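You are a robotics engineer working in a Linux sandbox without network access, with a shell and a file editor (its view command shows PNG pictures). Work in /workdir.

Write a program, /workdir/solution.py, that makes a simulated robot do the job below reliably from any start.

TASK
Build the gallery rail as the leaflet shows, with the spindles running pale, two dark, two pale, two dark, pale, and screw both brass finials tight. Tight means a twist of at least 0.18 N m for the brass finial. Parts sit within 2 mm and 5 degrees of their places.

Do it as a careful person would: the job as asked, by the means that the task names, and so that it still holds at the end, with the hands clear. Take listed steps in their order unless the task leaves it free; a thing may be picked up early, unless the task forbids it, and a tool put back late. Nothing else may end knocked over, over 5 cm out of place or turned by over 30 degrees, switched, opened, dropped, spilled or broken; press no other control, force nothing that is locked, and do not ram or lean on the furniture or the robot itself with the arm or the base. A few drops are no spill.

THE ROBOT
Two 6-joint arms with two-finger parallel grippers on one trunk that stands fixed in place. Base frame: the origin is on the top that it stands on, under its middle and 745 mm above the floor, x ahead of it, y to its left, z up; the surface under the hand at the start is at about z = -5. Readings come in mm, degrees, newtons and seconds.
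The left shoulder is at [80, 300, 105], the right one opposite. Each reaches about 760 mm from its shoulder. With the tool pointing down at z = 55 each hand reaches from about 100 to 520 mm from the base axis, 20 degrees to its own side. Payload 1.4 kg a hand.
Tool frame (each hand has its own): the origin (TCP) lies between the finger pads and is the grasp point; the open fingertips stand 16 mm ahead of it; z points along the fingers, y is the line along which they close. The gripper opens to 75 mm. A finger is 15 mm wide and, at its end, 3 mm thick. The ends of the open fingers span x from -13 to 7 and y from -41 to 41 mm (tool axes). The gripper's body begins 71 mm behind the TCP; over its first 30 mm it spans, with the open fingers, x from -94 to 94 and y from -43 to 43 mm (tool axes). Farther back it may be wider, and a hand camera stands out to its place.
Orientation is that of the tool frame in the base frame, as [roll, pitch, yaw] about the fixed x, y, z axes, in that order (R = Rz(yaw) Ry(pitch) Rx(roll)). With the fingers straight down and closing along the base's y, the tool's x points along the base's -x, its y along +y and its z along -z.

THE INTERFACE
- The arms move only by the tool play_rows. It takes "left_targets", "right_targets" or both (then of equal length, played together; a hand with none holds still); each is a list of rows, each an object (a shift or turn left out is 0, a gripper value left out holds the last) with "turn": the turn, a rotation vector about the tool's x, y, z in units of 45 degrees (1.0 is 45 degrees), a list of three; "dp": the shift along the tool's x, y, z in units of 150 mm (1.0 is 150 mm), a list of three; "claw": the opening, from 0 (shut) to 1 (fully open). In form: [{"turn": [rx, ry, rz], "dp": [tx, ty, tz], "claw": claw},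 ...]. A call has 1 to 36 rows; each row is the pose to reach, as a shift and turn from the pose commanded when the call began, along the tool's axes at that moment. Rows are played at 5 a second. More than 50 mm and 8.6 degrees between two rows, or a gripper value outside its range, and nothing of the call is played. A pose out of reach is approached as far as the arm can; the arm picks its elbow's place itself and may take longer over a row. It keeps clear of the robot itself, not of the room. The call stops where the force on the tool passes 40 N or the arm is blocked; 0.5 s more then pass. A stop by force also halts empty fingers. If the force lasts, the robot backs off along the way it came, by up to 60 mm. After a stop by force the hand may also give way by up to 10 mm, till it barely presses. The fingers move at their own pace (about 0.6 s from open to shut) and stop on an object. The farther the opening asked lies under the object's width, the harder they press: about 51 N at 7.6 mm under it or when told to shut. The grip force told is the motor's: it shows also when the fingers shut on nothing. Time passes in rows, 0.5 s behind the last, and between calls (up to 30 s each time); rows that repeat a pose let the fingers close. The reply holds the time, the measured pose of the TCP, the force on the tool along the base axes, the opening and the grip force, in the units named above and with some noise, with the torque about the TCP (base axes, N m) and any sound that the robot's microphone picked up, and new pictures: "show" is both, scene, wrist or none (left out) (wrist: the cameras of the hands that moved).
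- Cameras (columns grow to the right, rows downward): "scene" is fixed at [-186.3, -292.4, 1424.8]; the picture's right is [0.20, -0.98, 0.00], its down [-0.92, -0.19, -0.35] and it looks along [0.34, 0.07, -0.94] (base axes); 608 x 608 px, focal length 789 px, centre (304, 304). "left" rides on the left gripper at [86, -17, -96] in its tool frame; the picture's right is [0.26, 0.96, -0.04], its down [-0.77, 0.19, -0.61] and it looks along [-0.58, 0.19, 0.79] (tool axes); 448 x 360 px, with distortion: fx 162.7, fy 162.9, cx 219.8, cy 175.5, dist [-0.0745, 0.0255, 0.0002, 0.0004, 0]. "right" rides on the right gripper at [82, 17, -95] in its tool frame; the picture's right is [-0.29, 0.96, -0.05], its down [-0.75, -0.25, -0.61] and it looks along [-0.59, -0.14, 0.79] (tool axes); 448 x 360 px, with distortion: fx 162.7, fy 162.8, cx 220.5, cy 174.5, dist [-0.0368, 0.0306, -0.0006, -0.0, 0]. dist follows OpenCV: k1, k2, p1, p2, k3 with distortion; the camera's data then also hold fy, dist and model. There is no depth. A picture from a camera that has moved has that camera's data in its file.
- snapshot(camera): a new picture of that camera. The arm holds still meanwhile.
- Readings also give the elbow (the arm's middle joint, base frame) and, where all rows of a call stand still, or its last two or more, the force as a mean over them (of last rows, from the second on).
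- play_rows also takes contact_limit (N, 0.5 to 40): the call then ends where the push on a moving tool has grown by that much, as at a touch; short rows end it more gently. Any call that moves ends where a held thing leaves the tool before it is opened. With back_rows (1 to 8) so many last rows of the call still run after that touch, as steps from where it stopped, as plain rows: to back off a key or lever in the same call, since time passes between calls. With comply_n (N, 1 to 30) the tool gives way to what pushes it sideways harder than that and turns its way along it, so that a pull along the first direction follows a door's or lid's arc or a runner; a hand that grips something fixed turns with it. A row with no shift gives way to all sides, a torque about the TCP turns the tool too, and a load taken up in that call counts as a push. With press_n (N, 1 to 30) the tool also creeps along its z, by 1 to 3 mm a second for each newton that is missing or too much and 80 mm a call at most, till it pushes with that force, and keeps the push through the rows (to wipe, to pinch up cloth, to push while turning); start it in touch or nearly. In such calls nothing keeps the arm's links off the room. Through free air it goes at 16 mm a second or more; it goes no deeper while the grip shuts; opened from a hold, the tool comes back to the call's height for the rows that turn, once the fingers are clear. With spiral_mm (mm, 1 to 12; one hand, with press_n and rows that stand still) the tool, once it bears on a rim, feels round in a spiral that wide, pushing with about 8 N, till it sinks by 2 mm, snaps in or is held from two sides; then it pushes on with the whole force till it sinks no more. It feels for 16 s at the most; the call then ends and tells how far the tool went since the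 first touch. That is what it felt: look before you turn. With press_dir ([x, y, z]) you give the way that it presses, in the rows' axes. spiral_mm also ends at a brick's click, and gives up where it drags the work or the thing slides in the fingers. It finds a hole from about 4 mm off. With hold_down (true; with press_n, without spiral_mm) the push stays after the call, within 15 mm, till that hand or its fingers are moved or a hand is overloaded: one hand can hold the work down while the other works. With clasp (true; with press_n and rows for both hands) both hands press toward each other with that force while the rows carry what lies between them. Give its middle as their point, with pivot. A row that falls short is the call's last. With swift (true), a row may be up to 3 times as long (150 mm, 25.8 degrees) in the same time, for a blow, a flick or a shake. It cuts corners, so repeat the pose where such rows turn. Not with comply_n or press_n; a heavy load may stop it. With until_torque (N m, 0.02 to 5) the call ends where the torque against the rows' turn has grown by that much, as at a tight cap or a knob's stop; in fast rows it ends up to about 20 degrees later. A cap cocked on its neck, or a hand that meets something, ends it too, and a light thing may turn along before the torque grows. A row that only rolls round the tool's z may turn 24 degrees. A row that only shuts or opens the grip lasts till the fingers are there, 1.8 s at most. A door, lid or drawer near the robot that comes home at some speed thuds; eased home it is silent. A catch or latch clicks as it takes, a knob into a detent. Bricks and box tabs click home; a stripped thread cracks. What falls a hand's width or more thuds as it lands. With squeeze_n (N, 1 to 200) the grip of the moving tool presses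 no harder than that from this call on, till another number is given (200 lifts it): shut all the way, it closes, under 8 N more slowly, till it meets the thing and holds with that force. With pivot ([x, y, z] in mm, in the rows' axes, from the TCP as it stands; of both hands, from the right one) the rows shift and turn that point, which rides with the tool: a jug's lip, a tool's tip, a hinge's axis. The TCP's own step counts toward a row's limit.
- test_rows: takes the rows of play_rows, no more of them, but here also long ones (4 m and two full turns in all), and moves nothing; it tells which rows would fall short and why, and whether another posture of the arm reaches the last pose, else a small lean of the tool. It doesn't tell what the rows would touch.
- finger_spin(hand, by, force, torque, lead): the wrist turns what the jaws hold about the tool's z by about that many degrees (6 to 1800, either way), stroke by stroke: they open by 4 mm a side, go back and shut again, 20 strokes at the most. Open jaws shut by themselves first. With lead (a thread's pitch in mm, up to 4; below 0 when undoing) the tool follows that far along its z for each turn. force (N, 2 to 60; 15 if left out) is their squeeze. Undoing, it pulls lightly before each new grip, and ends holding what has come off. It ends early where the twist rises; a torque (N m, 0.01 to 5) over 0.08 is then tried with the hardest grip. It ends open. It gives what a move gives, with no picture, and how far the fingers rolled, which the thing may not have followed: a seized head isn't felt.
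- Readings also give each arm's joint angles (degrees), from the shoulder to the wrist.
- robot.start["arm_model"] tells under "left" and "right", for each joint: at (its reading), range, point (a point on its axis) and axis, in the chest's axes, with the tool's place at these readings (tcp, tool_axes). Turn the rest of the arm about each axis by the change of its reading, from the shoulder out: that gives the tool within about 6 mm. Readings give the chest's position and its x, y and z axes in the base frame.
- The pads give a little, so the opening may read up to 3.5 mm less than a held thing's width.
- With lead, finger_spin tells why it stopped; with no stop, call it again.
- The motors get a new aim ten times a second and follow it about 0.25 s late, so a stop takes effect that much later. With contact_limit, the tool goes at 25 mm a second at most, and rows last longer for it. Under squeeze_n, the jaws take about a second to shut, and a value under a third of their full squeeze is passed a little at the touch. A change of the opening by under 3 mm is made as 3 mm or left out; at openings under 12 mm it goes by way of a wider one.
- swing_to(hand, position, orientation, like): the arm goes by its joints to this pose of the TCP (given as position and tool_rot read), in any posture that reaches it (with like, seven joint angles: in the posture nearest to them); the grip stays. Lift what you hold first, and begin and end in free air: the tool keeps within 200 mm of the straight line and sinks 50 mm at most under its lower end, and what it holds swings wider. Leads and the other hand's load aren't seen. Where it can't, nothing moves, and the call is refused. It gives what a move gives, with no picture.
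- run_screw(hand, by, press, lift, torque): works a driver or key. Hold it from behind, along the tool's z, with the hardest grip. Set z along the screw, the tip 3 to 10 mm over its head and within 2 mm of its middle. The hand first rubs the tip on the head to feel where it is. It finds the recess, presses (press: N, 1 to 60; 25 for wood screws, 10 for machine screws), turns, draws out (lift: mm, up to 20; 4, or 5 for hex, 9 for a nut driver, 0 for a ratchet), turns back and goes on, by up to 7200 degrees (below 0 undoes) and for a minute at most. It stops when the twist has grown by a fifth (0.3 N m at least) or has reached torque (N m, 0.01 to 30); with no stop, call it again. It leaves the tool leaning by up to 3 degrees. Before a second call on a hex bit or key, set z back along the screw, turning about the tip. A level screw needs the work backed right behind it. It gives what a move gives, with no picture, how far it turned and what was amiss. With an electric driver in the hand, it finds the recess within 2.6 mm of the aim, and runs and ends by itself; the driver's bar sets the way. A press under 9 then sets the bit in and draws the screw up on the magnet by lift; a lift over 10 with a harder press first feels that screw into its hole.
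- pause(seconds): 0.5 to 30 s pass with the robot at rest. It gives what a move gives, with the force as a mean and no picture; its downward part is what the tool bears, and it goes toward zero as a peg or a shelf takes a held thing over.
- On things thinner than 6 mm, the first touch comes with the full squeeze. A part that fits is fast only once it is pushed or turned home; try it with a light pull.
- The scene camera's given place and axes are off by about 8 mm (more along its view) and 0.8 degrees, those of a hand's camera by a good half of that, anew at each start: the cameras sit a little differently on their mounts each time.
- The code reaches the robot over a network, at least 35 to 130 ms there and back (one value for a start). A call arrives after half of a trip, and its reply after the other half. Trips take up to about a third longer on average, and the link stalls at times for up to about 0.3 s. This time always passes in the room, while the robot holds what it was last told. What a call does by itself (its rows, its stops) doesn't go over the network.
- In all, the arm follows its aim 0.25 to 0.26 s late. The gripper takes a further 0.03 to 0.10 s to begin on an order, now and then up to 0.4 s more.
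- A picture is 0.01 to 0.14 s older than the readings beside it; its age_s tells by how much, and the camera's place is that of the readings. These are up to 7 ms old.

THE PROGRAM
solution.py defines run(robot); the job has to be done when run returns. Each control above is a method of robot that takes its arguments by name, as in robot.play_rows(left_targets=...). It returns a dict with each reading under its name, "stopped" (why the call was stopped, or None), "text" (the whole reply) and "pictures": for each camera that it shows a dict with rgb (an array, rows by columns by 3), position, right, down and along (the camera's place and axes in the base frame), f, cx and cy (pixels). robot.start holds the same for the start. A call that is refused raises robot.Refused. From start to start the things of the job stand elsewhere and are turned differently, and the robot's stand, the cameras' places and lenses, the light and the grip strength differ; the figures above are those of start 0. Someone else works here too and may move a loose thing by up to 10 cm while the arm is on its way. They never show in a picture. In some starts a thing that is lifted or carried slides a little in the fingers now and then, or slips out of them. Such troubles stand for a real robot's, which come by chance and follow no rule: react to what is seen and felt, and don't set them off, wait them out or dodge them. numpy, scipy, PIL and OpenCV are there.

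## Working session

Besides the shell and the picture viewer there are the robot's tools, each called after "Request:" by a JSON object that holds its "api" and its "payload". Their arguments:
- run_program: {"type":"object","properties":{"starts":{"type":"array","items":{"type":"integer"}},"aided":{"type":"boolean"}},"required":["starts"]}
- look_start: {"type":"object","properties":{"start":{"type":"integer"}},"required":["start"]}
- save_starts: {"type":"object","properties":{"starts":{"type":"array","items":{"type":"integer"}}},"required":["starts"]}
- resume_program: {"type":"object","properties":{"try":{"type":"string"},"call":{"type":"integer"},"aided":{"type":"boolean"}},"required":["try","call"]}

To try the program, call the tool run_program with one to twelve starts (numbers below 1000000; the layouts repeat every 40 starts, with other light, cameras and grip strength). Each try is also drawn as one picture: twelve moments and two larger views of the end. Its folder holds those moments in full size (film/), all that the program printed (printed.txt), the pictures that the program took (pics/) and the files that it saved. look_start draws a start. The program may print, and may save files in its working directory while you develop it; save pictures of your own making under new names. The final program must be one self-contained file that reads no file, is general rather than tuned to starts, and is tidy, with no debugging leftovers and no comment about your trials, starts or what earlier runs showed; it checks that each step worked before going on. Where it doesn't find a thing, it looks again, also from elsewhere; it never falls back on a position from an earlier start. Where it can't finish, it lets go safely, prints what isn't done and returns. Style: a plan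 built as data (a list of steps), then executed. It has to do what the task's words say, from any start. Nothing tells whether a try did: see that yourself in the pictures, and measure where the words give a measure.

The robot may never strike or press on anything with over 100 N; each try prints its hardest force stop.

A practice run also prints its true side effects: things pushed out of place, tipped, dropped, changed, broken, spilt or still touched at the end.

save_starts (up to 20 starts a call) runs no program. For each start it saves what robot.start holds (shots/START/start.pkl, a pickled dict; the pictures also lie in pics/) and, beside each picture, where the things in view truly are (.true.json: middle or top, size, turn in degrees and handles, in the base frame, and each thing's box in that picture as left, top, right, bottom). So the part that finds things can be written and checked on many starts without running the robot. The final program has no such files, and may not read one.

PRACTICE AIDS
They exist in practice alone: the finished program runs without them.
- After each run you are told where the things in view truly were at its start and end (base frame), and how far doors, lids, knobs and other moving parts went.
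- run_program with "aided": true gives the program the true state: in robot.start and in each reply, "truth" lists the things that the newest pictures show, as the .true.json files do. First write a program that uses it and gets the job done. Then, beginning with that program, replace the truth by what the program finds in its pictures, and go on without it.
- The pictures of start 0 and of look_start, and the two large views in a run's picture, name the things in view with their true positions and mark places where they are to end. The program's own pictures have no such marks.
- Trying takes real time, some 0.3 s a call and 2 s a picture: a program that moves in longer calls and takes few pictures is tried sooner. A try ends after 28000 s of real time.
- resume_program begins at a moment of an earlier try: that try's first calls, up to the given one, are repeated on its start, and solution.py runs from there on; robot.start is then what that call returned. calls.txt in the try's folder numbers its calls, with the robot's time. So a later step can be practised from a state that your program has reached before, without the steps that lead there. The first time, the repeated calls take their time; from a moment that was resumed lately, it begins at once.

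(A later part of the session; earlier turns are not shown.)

```bash
cd /workdir && wc -l src/*.py && cat src/a_head.py src/b_geometry.py src/c_kinematics.py src/d_shapes.py
```

```text
   17 src/a_head.py
  147 src/b_geometry.py
  117 src/c_kinematics.py
   33 src/cam0.py
  114 src/d_shapes.py
  239 src/e_views.py
  102 src/f_calibration.py
   30 src/fit0.py
   90 src/g_paths.py
  236 src/h_arm.py
  228 src/i_survey.py
  137 src/j_routes.py
   94 src/k_skills.py
   34 src/kin0.py
 1618 total
"""Builds the gallery rail with two arms.

The clamped board is the reference for everything: each hand picture that shows it refines a
model of the arms' errors, and every part is found by fitting its known shape to pictures, both
where it lies and while it is held.  Lengths are in mm, angles in degrees, poses are 4 x 4.
"""
import itertools
import re
from dataclasses import dataclass
from functools import reduce

import cv2
import numpy as np
from scipy import ndimage
from scipy.spatial.distance import cdist
from scipy.spatial.transform import Rotation


# ----------------------------------------------------------------------------- geometry

X, Y, UP = np.eye(3)
RANDOM = np.random.default_rng(0)


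def norm(v):
    return np.linalg.norm(v, axis=-1)


def unit(v):
    v = np.asarray(v, float)
    return v / np.maximum(norm(v), 1e-12)[..., None]


def rotation(vector):
    """Rotation matrices from rotation vectors in degrees."""
    vector = np.radians(np.asarray(vector, float))
    return Rotation.from_rotvec(vector.reshape(-1, 3)).as_matrix().reshape(vector.shape + (3,))


def rotation_vector(matrix):
    matrix = np.asarray(matrix)[..., :3, :3]
    vector = Rotation.from_matrix(matrix.reshape(-1, 3, 3)).as_rotvec(degrees=True)
    return vector.reshape(matrix.shape[:-1])


def pose(axes=np.eye(3), origin=(0, 0, 0)):
    axes, origin = np.asarray(axes, float), np.asarray(origin, float)
    result = np.zeros(np.broadcast_shapes(axes.shape[:-2], origin.shape[:-1]) + (4, 4))
    result[..., :3, :3], result[..., :3, 3], result[..., 3, 3] = axes, origin, 1
    return result


def shift(vector):
    return pose(origin=vector)


def turn(axis, angle):
    return pose(rotation(np.asarray(angle, float)[..., None] * axis))


def inverse(frame):
    axes = np.swapaxes(frame[..., :3, :3], -1, -2)
    return pose(axes, -(axes @ frame[..., :3, 3:])[..., 0])


def place(frame, points):
    """Points (n x 3) of a frame, or of each of several, in the outer frame."""
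    return np.asarray(points, float) @ np.swapaxes(frame[..., :3, :3], -1, -2) + frame[..., None, :3, 3]


def origin(frame):
    return frame[..., :3, 3]


def nudged(frame, step):
    """The frame after a small turn and shift (six numbers) along its own axes."""
    return frame @ pose(rotation(step[..., :3]), step[..., 3:])


def difference(start, end):
    """The step that nudges one frame into another."""
    between = inverse(start) @ end
    return np.concatenate([rotation_vector(between), origin(between)], -1)


def blend(start, end, fractions):
    """Poses on the straight way between two poses."""
    fractions = np.asarray(fractions, float)[:, None]
    step = difference(start, end)
    return nudged(start, fractions * step)


def flat(spots):
    """Level poses from x, y, z and heading."""
    spots = np.asarray(spots, float)
    return pose(rotation(spots[..., 3:] * UP), spots[..., :3])


def heading(frame):
    return np.degrees(np.arctan2(frame[..., 1, 0], frame[..., 0, 0]))


def angle_between(a, b):
    return np.degrees(np.arccos(np.clip((unit(a) * unit(b)).sum(-1), -1, 1)))


def grid(*axes):
    return np.array(list(itertools.product(*axes)), float)


@dataclass
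class Box:
    frame: np.ndarray
    half: np.ndarray

    def moved(self, frame):
        return Box(frame @ self.frame, self.half)

    def corners(self):
        return place(self.frame, grid((-1, 1), (-1, 1), (-1, 1)) * self.half)

    def along_edges(self, count):
        """Points strewn along the twelve edges, from the middle and along the box's own axes."""
        steps = (np.arange(count)[:, None] + 0.5) * (0.8192, 0.6710, 0.5497, 0.4142) % 1
        free = np.searchsorted(np.cumsum(self.half ** 0.7) / (self.half ** 0.7).sum(), steps[:, 3])
        return self.half * np.where(np.eye(3)[free], 2 * steps[:, :3] - 1, np.sign(steps[:, :3] - 0.5))

    def distance(self, points):
        beyond = np.abs((points - origin(self.frame)) @ self.frame[:3, :3]) - self.half
        return norm(np.maximum(beyond, 0)) + np.minimum(beyond.max(-1), 0)

    def entry(self, eye, rays, margin=0.0):
        """At what multiple of each ray from the eye the box begins; infinite where it is missed."""
        eye = (eye - origin(self.frame)) @ self.frame[:3, :3]
        rays = rays @ self.frame[:3, :3] + 1e-9
        middle, spread = np.moveaxis(-eye / rays, -1, 0), np.moveaxis((self.half + margin) / np.abs(rays), -1, 0)
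        first, last = reduce(np.maximum, middle - spread), reduce(np.minimum, middle + spread)
        return np.where((first < last) & (last > 0), first, np.inf)


def box(low, high):
    low, high = np.array(low, float), np.array(high, float)
    return Box(shift((low + high) / 2), (high - low) / 2)


def ball_row(start, end, radius, count):
    """Balls (x, y, z, radius) in a row."""
    return np.column_stack([np.linspace(start, end, count), np.full(count, radius)])


def move_balls(frame, balls):
    centres = place(frame, balls[:, :3])
    return np.concatenate([centres, np.broadcast_to(balls[:, 3:], centres.shape[:-1] + (1,))], -1)



def climb(score, samples, spread, rounds=7, kept=30):
    """The best sample and its score, after breeding ever closer variations of the good ones."""
    for number in range(rounds):
        best = samples[np.argsort(-score(samples))[:kept]]
        noise = RANDOM.normal(size=(12,) + best.shape) * spread * 0.7 ** number
        samples = np.vstack([best, *(best + noise)])
    scores = score(samples)
    return samples[scores.argmax()], scores.max()

# ----------------------------------------------------------------------------- the robot's shape

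SIDES = {"left": 1, "right": -1}
JOINT_LOW = np.array([-148.0, -88, 2, -88, 2, -118])
JOINT_HIGH = np.array([173.0, 118, 175, 88, 178, 118])
SHOULDER_OUT, UPPER_ARM, WRIST = 20.0, 264.0, 74.05
FOREARM = np.array([-60.0, 0, 245])
HAND = np.array([44.0, 0, 166.3])
FULL_OPENING = 75.0
TOOL_DOWN = pose(np.diag([-1.0, 1, -1]))


def shoulder(side):
    return np.array([60.0, 300 * side, 105])


def joint_axes(side):
    return np.array([-side * UP, Y, Y, Y, -side * X, -side * UP])


def link_frames(side, joints):
    """The frames of the six links, the last with its origin at the TCP."""
    angles = np.asarray(joints, float) - [0, 0, 0, 0, 90, 0]
    offsets = np.array([shoulder(side), SHOULDER_OUT * X, UPPER_ARM * UP, FOREARM, WRIST * UP, 0 * X])
    steps = pose(rotation(angles[..., None] * joint_axes(side)), offsets)
    frames = list(itertools.accumulate(np.moveaxis(steps, -3, 0), np.matmul))
    return frames[:5] + [frames[5] @ shift(HAND)]


def tool_pose(side, joints):
    return link_frames(side, joints)[5]


def joints_for(side, tool):
    """Joint angles for tool poses, whatever the joints' ranges; NaN beyond the arm's length."""
    wrist = origin(tool @ shift(-HAND)) - shoulder(side)
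    swing = np.degrees(np.arctan2(wrist[..., 1], wrist[..., 0]))
    axes = turn(UP, -swing) @ tool
    yaw = np.degrees(np.arcsin(np.clip(-axes[..., 1, 2], -1, 1)))
    pitch = np.arctan2(axes[..., 0, 2], axes[..., 2, 2]) % (2 * np.pi)
    rest = turn(X, -yaw) @ turn(Y, -np.degrees(pitch)) @ axes
    roll = np.degrees(np.arctan2(rest[..., 1, 0], rest[..., 0, 0]))
    out = norm(wrist[..., :2]) - SHOULDER_OUT - WRIST * np.sin(pitch)
    up = wrist[..., 2] - WRIST * np.cos(pitch)
    length, crank = norm(FOREARM), np.arctan2(-FOREARM[0], FOREARM[2])
    cosine = (out ** 2 + up ** 2 - UPPER_ARM ** 2 - length ** 2) / (2 * UPPER_ARM * length)
    bend = np.where(np.abs(cosine) <= 1, np.arccos(np.clip(cosine, -1, 1)), np.nan)
    lean = np.arctan2(out, up) - np.arctan2(length * np.sin(bend), UPPER_ARM + length * np.cos(bend))
    pitches = np.degrees([lean, bend + crank, pitch - lean - bend - crank])
    return np.stack([-side * swing, *pitches, 90 - side * yaw, -side * roll], -1)


def gravity_torques(side, joints):
    """Roughly what the arm's weight asks of its second to fifth joint, in N m."""
    frames, axes = link_frames(side, joints), joint_axes(side)
    masses = ((1, 1.5, (0, 0, 132)), (2, 1.0, (-50, 0, 120)), (3, 0.6, (-20, 0, 40)), (5, 0.9, (-44, 0, -110)))
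    torques = np.zeros(np.shape(joints)[:-1] + (4,))
    for link, mass, centre in masses:
        middle = origin(frames[link]) + frames[link][..., :3, :3] @ centre
        for joint in range(1, min(link, 4) + 1):
            lever, axis = middle - origin(frames[joint]), frames[joint][..., :3, :3] @ axes[joint]
            torques[..., joint - 1] += 9.81e-3 * mass * (lever[..., 0] * axis[..., 1] - lever[..., 1] * axis[..., 0])
    return torques


# A finger by its cross sections along the tool's z: z, the x of its back edge, its thickness.
FINGER_FRONT = 7.0
FINGER_SECTIONS = ((16, -3, 3), (8, -10, 4), (1, -16, 5), (-7, -25, 7), (-16, -34, 9), (-26, -46, 13),
                   (-38, -68, 17), (-48, -94, 21), (-70, -94, 22))
PALM = box((-94, -45, -200), (9, 45, -62))


def finger_balls():
    rows = []
    for z, back, thickness in FINGER_SECTIONS[:-2] + ((-57, -94, 22),):
        radius = max(thickness / 2, 2.0)
        y, z = thickness / 2, min(z, 16 - radius)
        count = min(int((FINGER_FRONT - back) / radius / 1.8) + 1, 5)
        rows.append(ball_row((back + radius, y, z), (FINGER_FRONT - radius, y, z), radius, count))
    return np.vstack(rows)


FINGER_BALLS = finger_balls()
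PALM_BALLS = np.vstack([ball_row((-83, y, -80), (-4, y, -80), 15, 4) for y in (-32, 0, 32)]
                       + [ball_row((-44, 0, -108), (-44, 0, -166), 36, 3), [(-83, 0, -98, 18)]])
LINK_BALLS = (np.vstack([ball_row((0, 0, -80), (0, 0, -40), 42, 2), [(15, 0, 0, 50)]]),
              np.vstack([ball_row((0, 0, 55), (0, 0, 215), 40, 5), [(0, 0, UPPER_ARM, 55)]]),
              np.vstack([ball_row((-60, 0, 70), (-60, 0, 200), 40, 4), [(-45, 0, 20, 55)]]),
              np.array([(0, 0, 0, 47), (-45, 0, 25, 38), (-52, 0, WRIST, 40)]))
TRUNK_BALLS = np.vstack([[(0, 0, 10, 58), (0, 0, 60, 42)], ball_row((-15, 0, 100), (-150, 0, 620), 30, 14),
                         ball_row((-150, 0, 650), (-130, 0, 740), 30, 3),
                         ball_row((-80, -35, 780), (-80, 35, 780), 75, 2)])
FOOT_PLATES = [box((24, 300 * side - 100, -12), (96, 300 * side + 100, 5)) for side in SIDES.values()]


def hand_balls(side, opening):
    """Balls that cover the fingers, the palm and the camera, in the tool frame."""
    finger = FINGER_BALLS + (0, opening / 2, 0, 0)
    camera = [ball_row((5, -3 * side, -120), (65, -14 * side, -113), 10, 4), [(92, -18 * side, -108, 20)]]
    return np.vstack([finger, finger * (1, -1, 1, 1), PALM_BALLS] + camera)


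def hand_outlines(opening):
    """Corner points of convex pieces that make up the fingers and the palm, in the tool frame."""
    sections = [grid((back, FINGER_FRONT), (opening / 2, opening / 2 + thickness), (z,))
                for z, back, thickness in FINGER_SECTIONS]
    pieces = [np.vstack(pair) for pair in zip(sections, sections[1:])]
    return pieces + [piece * (1, -1, 1) for piece in pieces] + [PALM.corners()]


def arm_balls(side, stand, joints, carried):
    """Balls that cover the links, followed by those given in the tool frame."""
    frames = stand @ np.array(link_frames(side, joints))
    parts = [move_balls(frame, balls) for frame, balls in zip(frames, LINK_BALLS)]
    return np.concatenate(parts + [move_balls(frames[5], carried)], -2)


# ----------------------------------------------------------------------------- the things of the job

@dataclass(eq=False)
class Shape:
    """A kind of thing.  Its frame stands on the middle of its foot, with z along its axis."""
    name: str
    colour: str                 # which of a view's colour maps shows it
    pieces: list                # corner points of its convex pieces
    boxes: list                 # what a hand must keep clear of
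    stances: list               # how it can rest, as its frame in a level frame on the table
    twins: np.ndarray           # the turns that leave it looking the same
    marks: tuple = ()           # rims of holes: points, the ways into the holes, the faces they are in

    def __post_init__(self):
        corners = np.vstack(self.pieces)
        self.bounds = box(corners.min(0), corners.max(0))
        self.middle, self.size = origin(self.bounds.frame), 2 * self.bounds.half
        count = 40 + int(self.size.max() / 4)
        rim = self.bounds.along_edges(count)
        self.around = self.middle + rim + np.sign(rim) * (np.abs(rim) == self.bounds.half) * self.depths(count)
        rim = self.bounds.along_edges(count)
        nearest = corners[norm(rim[:, None] + self.middle - corners).argmin(1)] - self.middle
        rim = rim if len(self.pieces) == 1 else nearest
        self.inside = self.middle + np.sign(rim) * np.maximum(np.abs(rim) - self.depths(count), 0)
        radius = max(self.size.min() / 2, 3)
        tip = self.bounds.half * (self.size == self.size.max()) * (1 - radius / self.size.max())
        self.balls = ball_row(self.middle - tip, self.middle + tip, np.median(self.bounds.half) * 1.15,
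                              int(self.size.max() / radius / 1.5) + 1)

    def depths(self, count):
        """Distances from the surface for probes, from close to it to as far as suits the size."""
        return np.geomspace(2, 4 + np.median(self.size) / 4, count)[:, None]


@dataclass(eq=False)
class Thing:
    shape: Shape
    frame: np.ndarray
    label: str = ""

    def boxes(self):
        return [part.moved(self.frame) for part in self.shape.boxes]

    def middle(self):
        return origin(self.frame @ shift(self.shape.middle))


def circle(count):
    return rotation(np.arange(count)[:, None] * 360 / count * UP)[:, :, 0]


def turned(*sections):
    """Convex pieces of a turned part, each from its heights and radii."""
    return [np.vstack([circle(20) * radius + height * UP for height, radius in section]) for section in sections]


def upright(width, depth, bottom, top):
    return box((-width / 2, -depth / 2, bottom), (width / 2, depth / 2, top))


def spins(count):
    return turn(UP, np.arange(count) * 360 / count)


def lying(length, radius):
    return shift((-length / 2, 0, radius)) @ turn(Y, 90)


def rims(centres, radius, face, square=False):
    """Marks for round or square holes in a face that looks up (1) or down (-1)."""
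    ways = np.repeat(circle(4), 2, 0) if square else circle(8)
    along = np.cross(ways, UP) * np.resize([0.45, -0.45], 8)[:, None] * square
    points = np.vstack([centre + (ways + along) * radius for centre in np.array(centres, float)])
    return points, np.tile(-ways, (len(centres), 1)), np.tile(face * UP, (len(points), 1))


def boxy(name, colour, boxes, stances, twins, *marks):
    return Shape(name, colour, [part.corners() for part in boxes], boxes, stances, twins,
                 tuple(np.vstack(column) for column in zip(*marks)))


AS_IS = np.eye(4)
HOLES = [np.array([40.0 * number - 140, 0, 0]) for number in range(8)]
RODS = [np.array([-180.0, 0, 0]), np.array([180.0, 0, 0])]
BOARD_THICKNESS, ROD_TOP, POST_HEIGHT, RAIL_THICKNESS = 28.0, 87.0, 60.0, 16.0
TABLE, SPINDLE_TENON, TOP_TENON, POST_TENON = -BOARD_THICKNESS, 15.0, 8.0, 17.0
LEAD_IN, PITCH = 5.0, 1.0       # how far a finial slips over its rod unturned, and how far a turn takes it
BLOCK_HOLES = [np.array([x, y, 24 - SPINDLE_TENON]) for x in (-25.0, 25.0) for y in (-66, -22, 22, 66)]

BOARD = boxy("board", "warm", [box((-215, -25, -BOARD_THICKNESS), (215, 85, 0))], [], spins(1))
BOARD_TOP = boxy("board top", "warm", [box((-215, -25, -0.01), (215, 85, 0))], [], spins(1),
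                 rims(HOLES, 4.2, 1), rims(RODS, 8.2, 1, square=True))
CLAMPS = boxy("clamps", "any", [upright(66, 32, -BOARD_THICKNESS, 18).moved(shift((x, 67, 0))) for x in (-231, 231)],
              [], spins(1))
ROD = boxy("rod", "any", [upright(6, 6, 0, ROD_TOP)], [], spins(1))
SPINDLE = Shape("spindle", "any",
                turned([(0, 2.6), (1.5, 4), (15, 4)], [(15, 8), (21.5, 8), (24, 5)],
                       [(24, 4.8), (30, 7.3), (35, 8), (42, 7.2), (57, 4.6)], [(57, 5.5), (60, 5.5)],
                       [(60, 7), (75, 7)], [(75, 4), (81.5, 4), (83, 2.6)]),
                [upright(8, 8, 0, 83), upright(15, 15, 15, 75)], [lying(83, 8)], spins(24))
POST = boxy("post", "warm", [upright(24, 24, POST_TENON, 77), upright(16, 16, 0, POST_TENON)],
            [AS_IS, lying(77, 12), shift(77 * UP) @ turn(X, 180)], spins(4))
RAIL = boxy("rail", "warm", [upright(400, 26, 0, RAIL_THICKNESS)], [AS_IS], spins(2),
            rims([rod + RAIL_THICKNESS * UP for rod in RODS], 3.5, 1))
FINIAL = Shape("finial", "warm",
               turned([(0, 11), (3, 11), (5, 7)], [(5, 7), (10, 7)],
                      [(10, 7), (13.5, 11), (17.5, 13), (26, 13), (30.5, 11), (34, 7), (38, 0.8)]),
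               [upright(22, 22, 0, 36)], [lying(38, 13), AS_IS], spins(24))
SPINDLE_BLOCK = boxy("spindle block", "any", [upright(90, 176, 0, 24)], [AS_IS], spins(2))
POST_BLOCK = boxy("post block", "dark", [upright(110, 60, 0, 24)],
                  [AS_IS, shift((0, 12, 30)) @ turn(X, 90), lying(24, 55)], spins(2))
LEAFLET = boxy("leaflet", "bright", [upright(420, 4, 0, 304)], [turn(X, -30)], spins(1))
LEAFLET.boxes.append(box((-210, 0, 0), (210, 195, 6)).moved(turn(X, 30)))
```

```bash
cd /workdir && cat src/e_views.py
```

```text
# ----------------------------------------------------------------------------- pictures

TINTS = np.array([[1, 0, 0.06], [-1, 0.3, 0.06], [0, -0.3, 0.06]], np.float32)
GAMMA, EDGE_NOISE = 2.2, 0.45
NEAREST = 12.0


def ramp(image, low, high):
    """From -1 at the low value to 1 at the high one."""
    return np.clip(2 * (image - low) / (high - low) - 1, -1, 1)


def camera_pose(picture):
    left, _, right = np.linalg.svd(np.column_stack([picture[axis] for axis in ("right", "down", "along")]))
    return pose(left @ right, picture["position"])


class View:
    """A picture without lens distortion, its camera's pose, and where the robot fills it."""

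    def __init__(self, picture, frame, arm=None, joints=None):
        self.frame, self.arm, self.joints, self.anchored = frame, arm, joints, False
        self.focal = picture["f"]
        self.centre = np.array([picture["cx"], picture["cy"]])
        height, width = picture["rgb"].shape[:2]
        self.size = np.array([width, height])
        lens, plain = (np.array([[self.focal, 0, self.centre[0]], [0, fy, self.centre[1]], [0, 0, 1]])
                       for fy in (picture.get("fy", self.focal), self.focal))
        columns, rows = cv2.initUndistortRectifyMap(lens, np.array(picture.get("dist", np.zeros(5)), float), None,
                                                    plain, (width, height), cv2.CV_32FC1)
        self.rgb = cv2.remap(picture["rgb"].astype(np.float32), columns, rows, cv2.INTER_CUBIC)
        self.tints = 55 * (np.maximum(self.rgb, 0) / 120) ** GAMMA @ TINTS
        self.blind = ((columns < 2) | (rows < 2) | (columns > width - 3) | (rows > height - 3)).astype(np.uint8)
        self.blind[[0, 1, -2, -1]] = self.blind[:, [0, 1, -2, -1]] = 1

    @property
    def eye(self):
        return origin(self.frame)

    def local(self, points):
        return (points - self.eye) @ self.frame[:3, :3]

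    def flatten(self, local):
        """Pixels of points in the camera's frame; far outside the picture for those behind it."""
        depth = local[..., 2:]
        return np.where(depth > 1, local[..., :2] / np.maximum(depth, 1) * self.focal + self.centre, -1e4)

    def project(self, points):
        return self.flatten(self.local(points))

    def look_up(self, image, pixels):
        cells = np.clip(pixels + 0.5, 0, self.size - 1).astype(int)
        return image[cells[..., 1], cells[..., 0]]

    def hull(self, corners):
        """The corners of a convex piece that outline it, in order and in the camera's frame."""
        local = self.local(corners)
        ahead, behind = local[local[:, 2] >= NEAREST], local[local[:, 2] < NEAREST]
        if len(ahead) and len(behind):
            share = (ahead[:, None, 2:] - NEAREST) / (ahead[:, None, 2:] - behind[:, 2:])
            ahead = np.vstack([ahead, *(ahead[:, None] + share * (behind - ahead[:, None]))])
        if len(ahead) < 3:
            return None
        return ahead[cv2.convexHull(self.flatten(ahead).astype(np.float32), returnPoints=False)[:, 0]]

    def mask(self, pieces, balls=(), margin=2):
        """The pixels that convex pieces and balls fill."""
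        image = np.zeros(self.blind.shape, np.uint8)
        for hull in map(self.hull, pieces):
            if hull is not None:
                cv2.fillConvexPoly(image, np.round(self.flatten(hull)).astype(np.int32), 1)
        for ball in balls:
            way = unit(ball[:3] - self.eye)
            side = unit(np.cross(way, (0.6, 0.1, 0.8)))
            hull = self.hull(ball[:3] + ball[3] * 1.05 * circle(12)[:, :2] @ (side, np.cross(way, side)))
            if hull is not None:
                cv2.fillConvexPoly(image, np.round(self.flatten(hull)).astype(np.int32), 1)
        return cv2.dilate(image, np.ones((2 * margin + 1,) * 2, np.uint8))

    def colour_map(self, colour, known=()):
        """1 where the picture has that colour, -1 where it has not, 0 on the robot and on known things."""
        red, green, blue = np.moveaxis(cv2.GaussianBlur(self.rgb, (0, 0), 0.7), -1, 0)
        redness, yellowness = (red - green) / (red + green + 20), (green - blue) / (green + blue + 20)
        table = (self.blind == 0) & (redness <= np.percentile(redness[self.blind == 0], 25))
        redness, yellowness = redness - np.median(redness[table]), yellowness - np.median(yellowness[table])
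        brightness = green / np.median(green[table])
        image = ramp(redness, 0.03, 0.07)
        if colour == "warm":
            image = np.minimum(image, ramp(redness + yellowness / 2, 0.08, 0.16))
        elif colour == "dark":
            image = np.minimum(image, ramp(brightness, 1.0, 0.8))
        elif colour == "bright":
            image = np.minimum(image, ramp(brightness, 0.7, 1.0))
        pieces = [place(thing.frame, piece) for thing in known for piece in thing.shape.pieces]
        return image * (1 - (self.blind | self.mask(pieces, margin=3)))

    def hole_map(self):
        """1 on small dark spots within brighter wood, fading over a few pixels around them."""
        red = cv2.GaussianBlur(self.rgb[..., 0], (0, 0), 0.7)
        around = cv2.morphologyEx(red, cv2.MORPH_CLOSE, np.ones((11, 11)))
        wood = cv2.blur(self.colour_map("warm"), (13, 13)) > 0.5
        spots = wood & (red < 0.8 * around) & (red == ndimage.minimum_filter(red, 7))
        return 1 / (1 + (ndimage.distance_transform_edt(~spots) / 4) ** 2) * (1 - self.blind)

    def hidden(self, points, things):
        """Which points lie outside the picture, on the robot, or behind one of the things."""
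        hidden = self.look_up(self.blind, self.project(points)) > 0
        for thing in things:
            for part in thing.boxes():
                hidden |= part.entry(self.eye, points - self.eye, margin=2.0) < 0.98
        return hidden

    def presence(self, image, shape, frames):
        """1 where the colour map shows the shape at a pose and stops at its outline, -1 where it is not there."""
        between = inverse(self.frame) @ frames
        probes = self.look_up(image, self.flatten(place(between, shape.inside)))
        inside = probes.sum(-1) / np.maximum(np.abs(probes).sum(-1), 0.4 * len(shape.inside))
        likely = inside > 0
        eyes = origin(inverse(between[likely]))[:, None]
        clear = np.isinf(shape.bounds.entry(eyes, shape.around - eyes, margin=1.0))
        probes = self.look_up(image, self.flatten(place(between[likely], shape.around))) * clear
        inside[likely] *= np.maximum(-probes, 0).sum(-1) / np.maximum(np.abs(probes).sum(-1), 0.15 * len(shape.around))
        return inside

    def coverage(self, image, shape, expected):
        """A score for poses near the expected one: how much of the colour the shape's box covers there."""
        core = self.mask([place(expected, shape.bounds.corners())]) * (1 - self.blind)
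        pixels = np.argwhere(ndimage.maximum_filter(core, 71) * (image != 0))[:, ::-1]
        sample = pixels[RANDOM.permutation(len(pixels))[:2000]]
        rays = np.column_stack([sample - self.centre, np.full(len(sample), self.focal)])
        values = self.look_up(image, sample) * len(pixels) / max(len(sample), 1) / max(core.sum(), 500)

        def score(frames):
            cameras = inverse(frames) @ self.frame
            ways = rays @ np.swapaxes(cameras[:, :3, :3], 1, 2)
            return np.isfinite(shape.bounds.entry(origin(cameras)[:, None], ways)) @ values

        return score

    def outline(self, shape, frame):
        """Points of the shape, in its own frame, where the picture should show an edge, and the ways out."""
        hulls = [hull for hull in (self.hull(place(frame, piece)) for piece in shape.pieces) if hull is not None]
        points, normals, borders = [np.zeros((0, 3))], [np.zeros((0, 2))], []
        for hull in hulls:
            pixels = self.flatten(hull)
            outward = unit((np.roll(pixels, -1, 0) - pixels)[:, ::-1] * (1, -1))
            borders.append((outward, (outward * pixels).sum(-1)))
            lengths = np.append(0, np.cumsum(norm(np.roll(hull, -1, 0) - hull)))
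            stations = np.linspace(0, lengths[-1], 200 + int(lengths[-1]), endpoint=False)
            rim = np.column_stack([np.interp(stations, lengths[:-1], column, period=lengths[-1]) for column in hull.T])
            walked = np.cumsum(norm(np.diff(np.clip(self.flatten(rim), 0, self.size), axis=0)))
            chosen = np.flatnonzero(np.diff(walked // (2 + walked[-1] / 300), prepend=0))
            points.append(rim[chosen])
            normals.append(outward[np.searchsorted(lengths, stations[chosen], "right") - 1])
        points, normals = np.vstack(points), np.vstack(normals)
        beside = self.flatten(points) + 1.5 * normals
        for outward, reach in borders:
            free = (beside @ outward.T - reach).max(-1) > 0.7
            points, normals, beside = points[free], normals[free], beside[free]
        return place(inverse(frame) @ self.frame, points), normals

    def rims(self, shape, frame):
        """The shape's marks that face the camera, as points in its own frame and ways out in the picture."""
        points, ways, faces = shape.marks
        facing = (unit(origin(inverse(frame) @ self.frame) - points) * faces).sum(-1) > 0.25
        points, ways, faces = points[facing], ways[facing], faces[facing]
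        here, along, out = (self.project(place(frame, points + step)) for step in (0, np.cross(ways, faces), ways))
        normals = unit((along - here)[:, ::-1] * (1, -1))
        return points, normals * np.sign((normals * (out - here)).sum(-1))[:, None]

    def edges(self, pixels, normals, reach):
        """How far along each normal the colour leaves that of the inside, and whether it clearly does."""
        offsets = np.arange(-reach - 2, reach + 2.1, 0.5)
        spots = (pixels[:, None] + offsets[:, None] * normals[:, None]).astype(np.float32)
        profile = cv2.remap(self.tints, spots[..., 0], spots[..., 1], cv2.INTER_LINEAR)
        own = np.median(self.look_up(self.tints, pixels - min(reach, 3) * normals), 0)
        slope = ndimage.gaussian_filter1d(profile, 1.4, axis=1, order=1)
        strength = norm(slope)
        peak = (strength >= np.roll(strength, 1, 1)) & (strength > np.roll(strength, -1, 1))
        merit = strength * peak * (((profile - own) * slope).sum(-1) > 0) * np.exp(-(offsets / reach) ** 2)
        merit[:, np.abs(offsets) > reach] = 0
        rows, best = np.arange(len(pixels)), np.clip(merit.argmax(1), 1, len(offsets) - 2)
        before, at, after = (strength[rows, best + step] for step in (-1, 0, 1))
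        between = np.clip((before - after) / np.minimum(before - 2 * at + after, -1e-6) / 2, -1, 1)
        return offsets[best] + between / 2, (merit[rows, best] > 0) & (at > 0.15 + 0.05 * profile[..., 2].max(1))


@dataclass
class Fit:
    frame: np.ndarray
    information: np.ndarray     # what the pictures alone tell about a step of the frame
    matched: int                # how many points of the outline lie on an edge
    share: float                # their share of those in sight


def looseness(turns, shifts):
    """The information of a guess that may be off by these angles and lengths along its own axes."""
    return np.diag(np.concatenate([np.broadcast_to(turns, 3), np.broadcast_to(shifts, 3)]) ** -2.0)


def fit(views, shape, guess, prior, others, reaches=(4, 3, 2, 2), stance=AS_IS, start=np.zeros(6)):
    """The frame near the guess in which the shape, standing in that stance, lies on the views' edges."""
    frame = nudged(guess, start)
    for reach in reaches:
        rows, misses, seen = [np.zeros((0, 6))], [np.zeros(0)], 0
        for view in views:
            points, normals = view.outline(shape, frame @ stance)
            if shape.marks and reach <= 3:
                points, normals = map(np.vstack, zip((points, normals), view.rims(shape, frame @ stance)))
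            visible = ~view.hidden(place(frame @ stance, points), others)
            if not visible.any():
                continue
            points, normals, seen = place(stance, points[visible]), normals[visible], seen + visible.sum()
            moved = view.project(place(nudged(frame, np.vstack([np.zeros(6), np.eye(6) * 0.01])), points))
            offsets, clear = view.edges(moved[0], normals, reach)
            rows.append(((moved[1:] - moved[0]) * normals).sum(-1).T[clear] / 0.01)
            misses.append(offsets[clear])
        rows, misses = np.vstack(rows), np.concatenate(misses)
        step, pull = np.zeros(6), prior @ difference(frame, guess)
        for scale in (reach, reach / 2, reach / 4, reach / 4):
            weights = 1 / (1 + ((misses - rows @ step) / scale) ** 2) / (EDGE_NOISE * reach / 2) ** 2
            information = rows.T * weights @ rows
            step = np.linalg.solve(information + prior, rows.T * weights @ misses + pull)
        frame = nudged(frame, step)
    matched = int((np.abs(misses - rows @ step) < 1).sum())
    return Fit(frame, information, matched, matched / max(seen, 1))


def best_fit(views, shape, guess, prior, others, stance=AS_IS, starts=20):
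    """The best of several fits that start all over the guess's leeway."""
    steps = RANDOM.multivariate_normal(np.zeros(6), np.linalg.inv(prior), starts) * np.linspace(0, 1.4, starts)[:, None]

    def merit(result):
        step = difference(guess, result.frame)
        return result.matched * (3 - 1 / max(result.share, 0.1)) - step @ prior @ step

    best = max((fit(views, shape, guess, prior, others, (4, 3, 3, 2), stance, step) for step in steps), key=merit)
    return fit(views, shape, guess, prior, others, (3, 2, 2), stance, difference(guess, best.frame))
```

```bash
cd /workdir && cat src/f_calibration.py src/g_paths.py
```

```text
# ----------------------------------------------------------------------------- what the readings miss

# An arm's errors: joint offsets, sag per N m, and steps of the camera on its mount and of the arm on its foot.
OFFSETS, SAG, MOUNT, FOOT = slice(0, 6), slice(6, 10), slice(10, 16), slice(16, 22)
USUAL_ERRORS = np.array([0] * 6 + [0.03, 0.07, 0.3, 0.8] + [0] * 12)
ERROR_SPREAD = np.array([1.2, 0.7, 0.9, 2, 2, 3] + [0.02, 0.05, 0.1, 0.25] + [0.5] * 3 + [4] * 3 + [0.3, 1, 0.1, 2, 2.5, 1.5])
JOINT_PLAY = np.array([0.14, 0.06, 0.06, 0.08, 0.08, 0.1])
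BOARD_SPREAD = np.array([15.0, 15, 5, 3])
TABLE_HEIGHT = -5.0


def true_joints(side, joints, errors):
    return joints + errors[..., OFFSETS] + (errors[..., SAG] * gravity_torques(side, joints)) @ np.eye(6)[1:5]


def footing(side, errors):
    """How the whole arm stands off its drawing, in the base frame."""
    return nudged(shift(shoulder(side)), errors[..., FOOT]) @ shift(-shoulder(side))


@dataclass
class Sighting:
    """The board as a hand's camera saw it."""
    side: int
    joints: np.ndarray
    board: np.ndarray
    information: np.ndarray


class Calibration:
    """Finds the board's place and each arm's errors from all sightings of the board."""

    def __init__(self, mounts):
        self.mounts = mounts
        self.values = np.concatenate([(0, 0, BOARD_THICKNESS + TABLE_HEIGHT, 0), USUAL_ERRORS, USUAL_ERRORS])
        self.expected = self.values.copy()
        self.spread = np.concatenate([BOARD_SPREAD, ERROR_SPREAD, ERROR_SPREAD])
        self.covariance = np.diag(self.spread ** 2)
        self.sightings = []

    @staticmethod
    def columns(side):
        """Where the board's place and this arm's errors stand among the values."""
        return np.concatenate([np.arange(4), 4 + np.arange(len(ERROR_SPREAD)) + len(ERROR_SPREAD) * (side < 0)])

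    def errors(self, side):
        return self.values[self.columns(side)[4:]]

    def board(self):
        return flat(self.values[:4])

    def expect_board(self, spot):
        self.values[:4] = self.expected[:4] = spot

    def knows(self, arm):
        return arm is not None and sum(sighting.side == arm.side for sighting in self.sightings) >= 4

    def mount(self, side):
        return nudged(self.mounts[side], self.errors(side)[MOUNT])

    def predict(self, side, joints):
        """The board in the camera's frame at each of these readings, and its step for each value."""
        values = self.values[self.columns(side)]
        values = values + np.vstack([0 * values, 0.01 * np.eye(len(values))])[:, None]
        errors = values[..., 4:]
        tools = footing(side, errors) @ tool_pose(side, true_joints(side, joints, errors))
        boards = inverse(tools @ nudged(self.mounts[side], errors[..., MOUNT])) @ flat(values[..., :4])
        return boards[0], np.moveaxis(difference(boards[0], boards[1:]), 0, -1) / 0.01

    @staticmethod
    def play(slopes):
        """The covariance of the board's step that the joints' play makes."""
        return slopes[..., 4:10] * JOINT_PLAY ** 2 @ np.swapaxes(slopes[..., 4:10], -1, -2)

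    def doubt(self, side, joints):
        """The covariance of the board's step from where a picture at these readings should show it."""
        slopes, columns = self.predict(side, joints[None])[1][0], self.columns(side)
        return slopes @ self.covariance[np.ix_(columns, columns)] @ slopes.T + self.play(slopes)

    def weigh(self, side, sightings):
        boards, slopes = self.predict(side, np.array([sighting.joints for sighting in sightings]))
        misses = difference(boards, np.array([sighting.board for sighting in sightings]))
        information = np.array([sighting.information for sighting in sightings])
        return misses, slopes, information @ np.linalg.inv(np.eye(6) + self.play(slopes) @ information)

    def add(self, sighting):
        """Takes a sighting in; gives the joints' play that explains what is left of it."""
        self.sightings.append(sighting)
        for _ in range(3 if len(self.sightings) < 20 else 1):
            information, pull = np.diag(self.spread ** -2), (self.expected - self.values) / self.spread ** 2
            for side in {sighting.side for sighting in self.sightings}:
                misses, slopes, weights = self.weigh(side, [each for each in self.sightings if each.side == side])
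                surprise = np.einsum("ni,nij,nj->n", misses, weights, misses)
                weights = weights / (1 + surprise / (20 + 3 * np.median(surprise)))[:, None, None]
                columns = self.columns(side)
                information[np.ix_(columns, columns)] += np.einsum("nia,nij,njb->ab", slopes, weights, slopes)
                pull[columns] += np.einsum("nia,nij,nj->a", slopes, weights, misses)
            self.covariance = np.linalg.inv(information)
            self.values = self.values + self.covariance @ pull
        miss, slopes, weights = (each[0] for each in self.weigh(sighting.side, [sighting]))
        return JOINT_PLAY ** 2 * (slopes[:, 4:10].T @ weights @ miss)

# ----------------------------------------------------------------------------- finding ways

SWEEP = np.array([6.0, 6, 6, 3.5, 3, 2.5])      # about how far a degree of each joint moves the hand
JOINT_RESERVE = np.array([3.0, 3, 22, 3, 12, 3])
ROBOT_GAP, TRAVEL_GAP = 35.0, 18.0


class Trouble(Exception):
    """A step cannot go on as planned."""


def in_range(joints, reserve=0.0):
    low, high = JOINT_LOW + JOINT_RESERVE + reserve, JOINT_HIGH - np.minimum(JOINT_RESERVE, 12) - reserve
    return ((joints >= low) & (joints <= high)).all(-1)


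def effort(start, end):
    return norm((end - start) * SWEEP)


def stretch(start, end, spacing=10.0):
    return np.linspace(start, end, int(effort(start, end) / spacing) + 2)


@dataclass
class Room:
    """What one arm has to keep clear of."""
    side: int
    stand: np.ndarray           # the frame in which its joints are reckoned
    carried: np.ndarray         # balls that cover the hand and its load, in the tool frame
    boxes: list
    robot: np.ndarray           # balls that cover the rest of the robot

    def clearance(self, joints):
        """The smallest gap at each of these postures; a gap to the robot counts for less."""
        balls = arm_balls(self.side, self.stand, joints, self.carried)
        trunk, links = len(LINK_BALLS[0]), sum(map(len, LINK_BALLS))
        own, balls = balls[:, :trunk + len(LINK_BALLS[1])], balls[:, trunk:]
        centres, radii = balls[..., :3], balls[..., 3]
        gaps = centres[..., 2] - radii - TABLE
        for part in self.boxes:
            near = centres[..., 2] - radii < part.corners()[:, 2].max() + 2 * TRAVEL_GAP
            gaps[near] = np.minimum(gaps[near], part.distance(centres[near]) - radii[near])
        bulky = balls[:, radii[0] > 8]
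        others = (cdist(bulky[..., :3].reshape(-1, 3), self.robot[:, :3]) - self.robot[:, 3]).min(1)
        others = (others.reshape(len(balls), -1) - bulky[..., 3]).min(1)
        hand = balls[:, links - trunk:][:, self.carried[:, 3] > 8]
        itself = (norm(hand[:, :, None, :3] - own[:, None, :, :3]) - hand[:, :, None, 3] - own[:, None, :, 3]).min((1, 2))
        return np.minimum(gaps.min(1), np.minimum(others, itself) - ROBOT_GAP + TRAVEL_GAP)

    def way(self, start, goal):
        """Postures that lead from one to the other through free air; it may be tight near both ends."""
        ends = np.array([start, goal])
        tight = self.clearance(ends) - 1

        def free_part(one, other):
            path = stretch(one, other)
            needed = np.minimum((tight + 0.12 * effort(ends, path[:, None])).min(1), TRAVEL_GAP)
            return path[:np.append(self.clearance(path) < needed, True).argmax()], len(path)

        def free(one, other):
            path, length = free_part(one, other)
            return len(path) == length

        def grow(tree, target):
            branch = min(tree, key=lambda branch: effort(branch[-1], target))
            path, length = free_part(branch[-1], target)
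            if len(path) > 2 or len(path) == length:
                tree.append(branch + [path[-1 if len(path) == length else -2]])
            return len(path) == length

        trees = [[start]], [[goal]]
        for number in range(400):
            one, other = trees[number % 2], trees[1 - number % 2]
            if number:
                target = start + RANDOM.random() * (goal - start) + RANDOM.normal(size=6) * min(8 + number / 2, 45)
                grow(one, np.clip(target, JOINT_LOW + JOINT_RESERVE, JOINT_HIGH - np.minimum(JOINT_RESERVE, 12)))
            if grow(other, one[-1][-1]):
                return shortened(trees[0][-1] + trees[1][-1][::-1][1:], free)
        raise Trouble("there is no free way for the arm")


def shortened(corners, free):
    for _ in range(25 * (len(corners) > 2)):
        first, last = np.sort(RANDOM.integers(len(corners) - 1, size=2))
        one, other = (corners[index] + RANDOM.random() * (corners[index + 1] - corners[index]) for index in (first, last))
        if first < last and free(one, other):
            corners = corners[:first + 1] + [one, other] + corners[last + 1:]
    return np.vstack([stretch(one, other, 5.0) for one, other in zip(corners, corners[1:])])
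```

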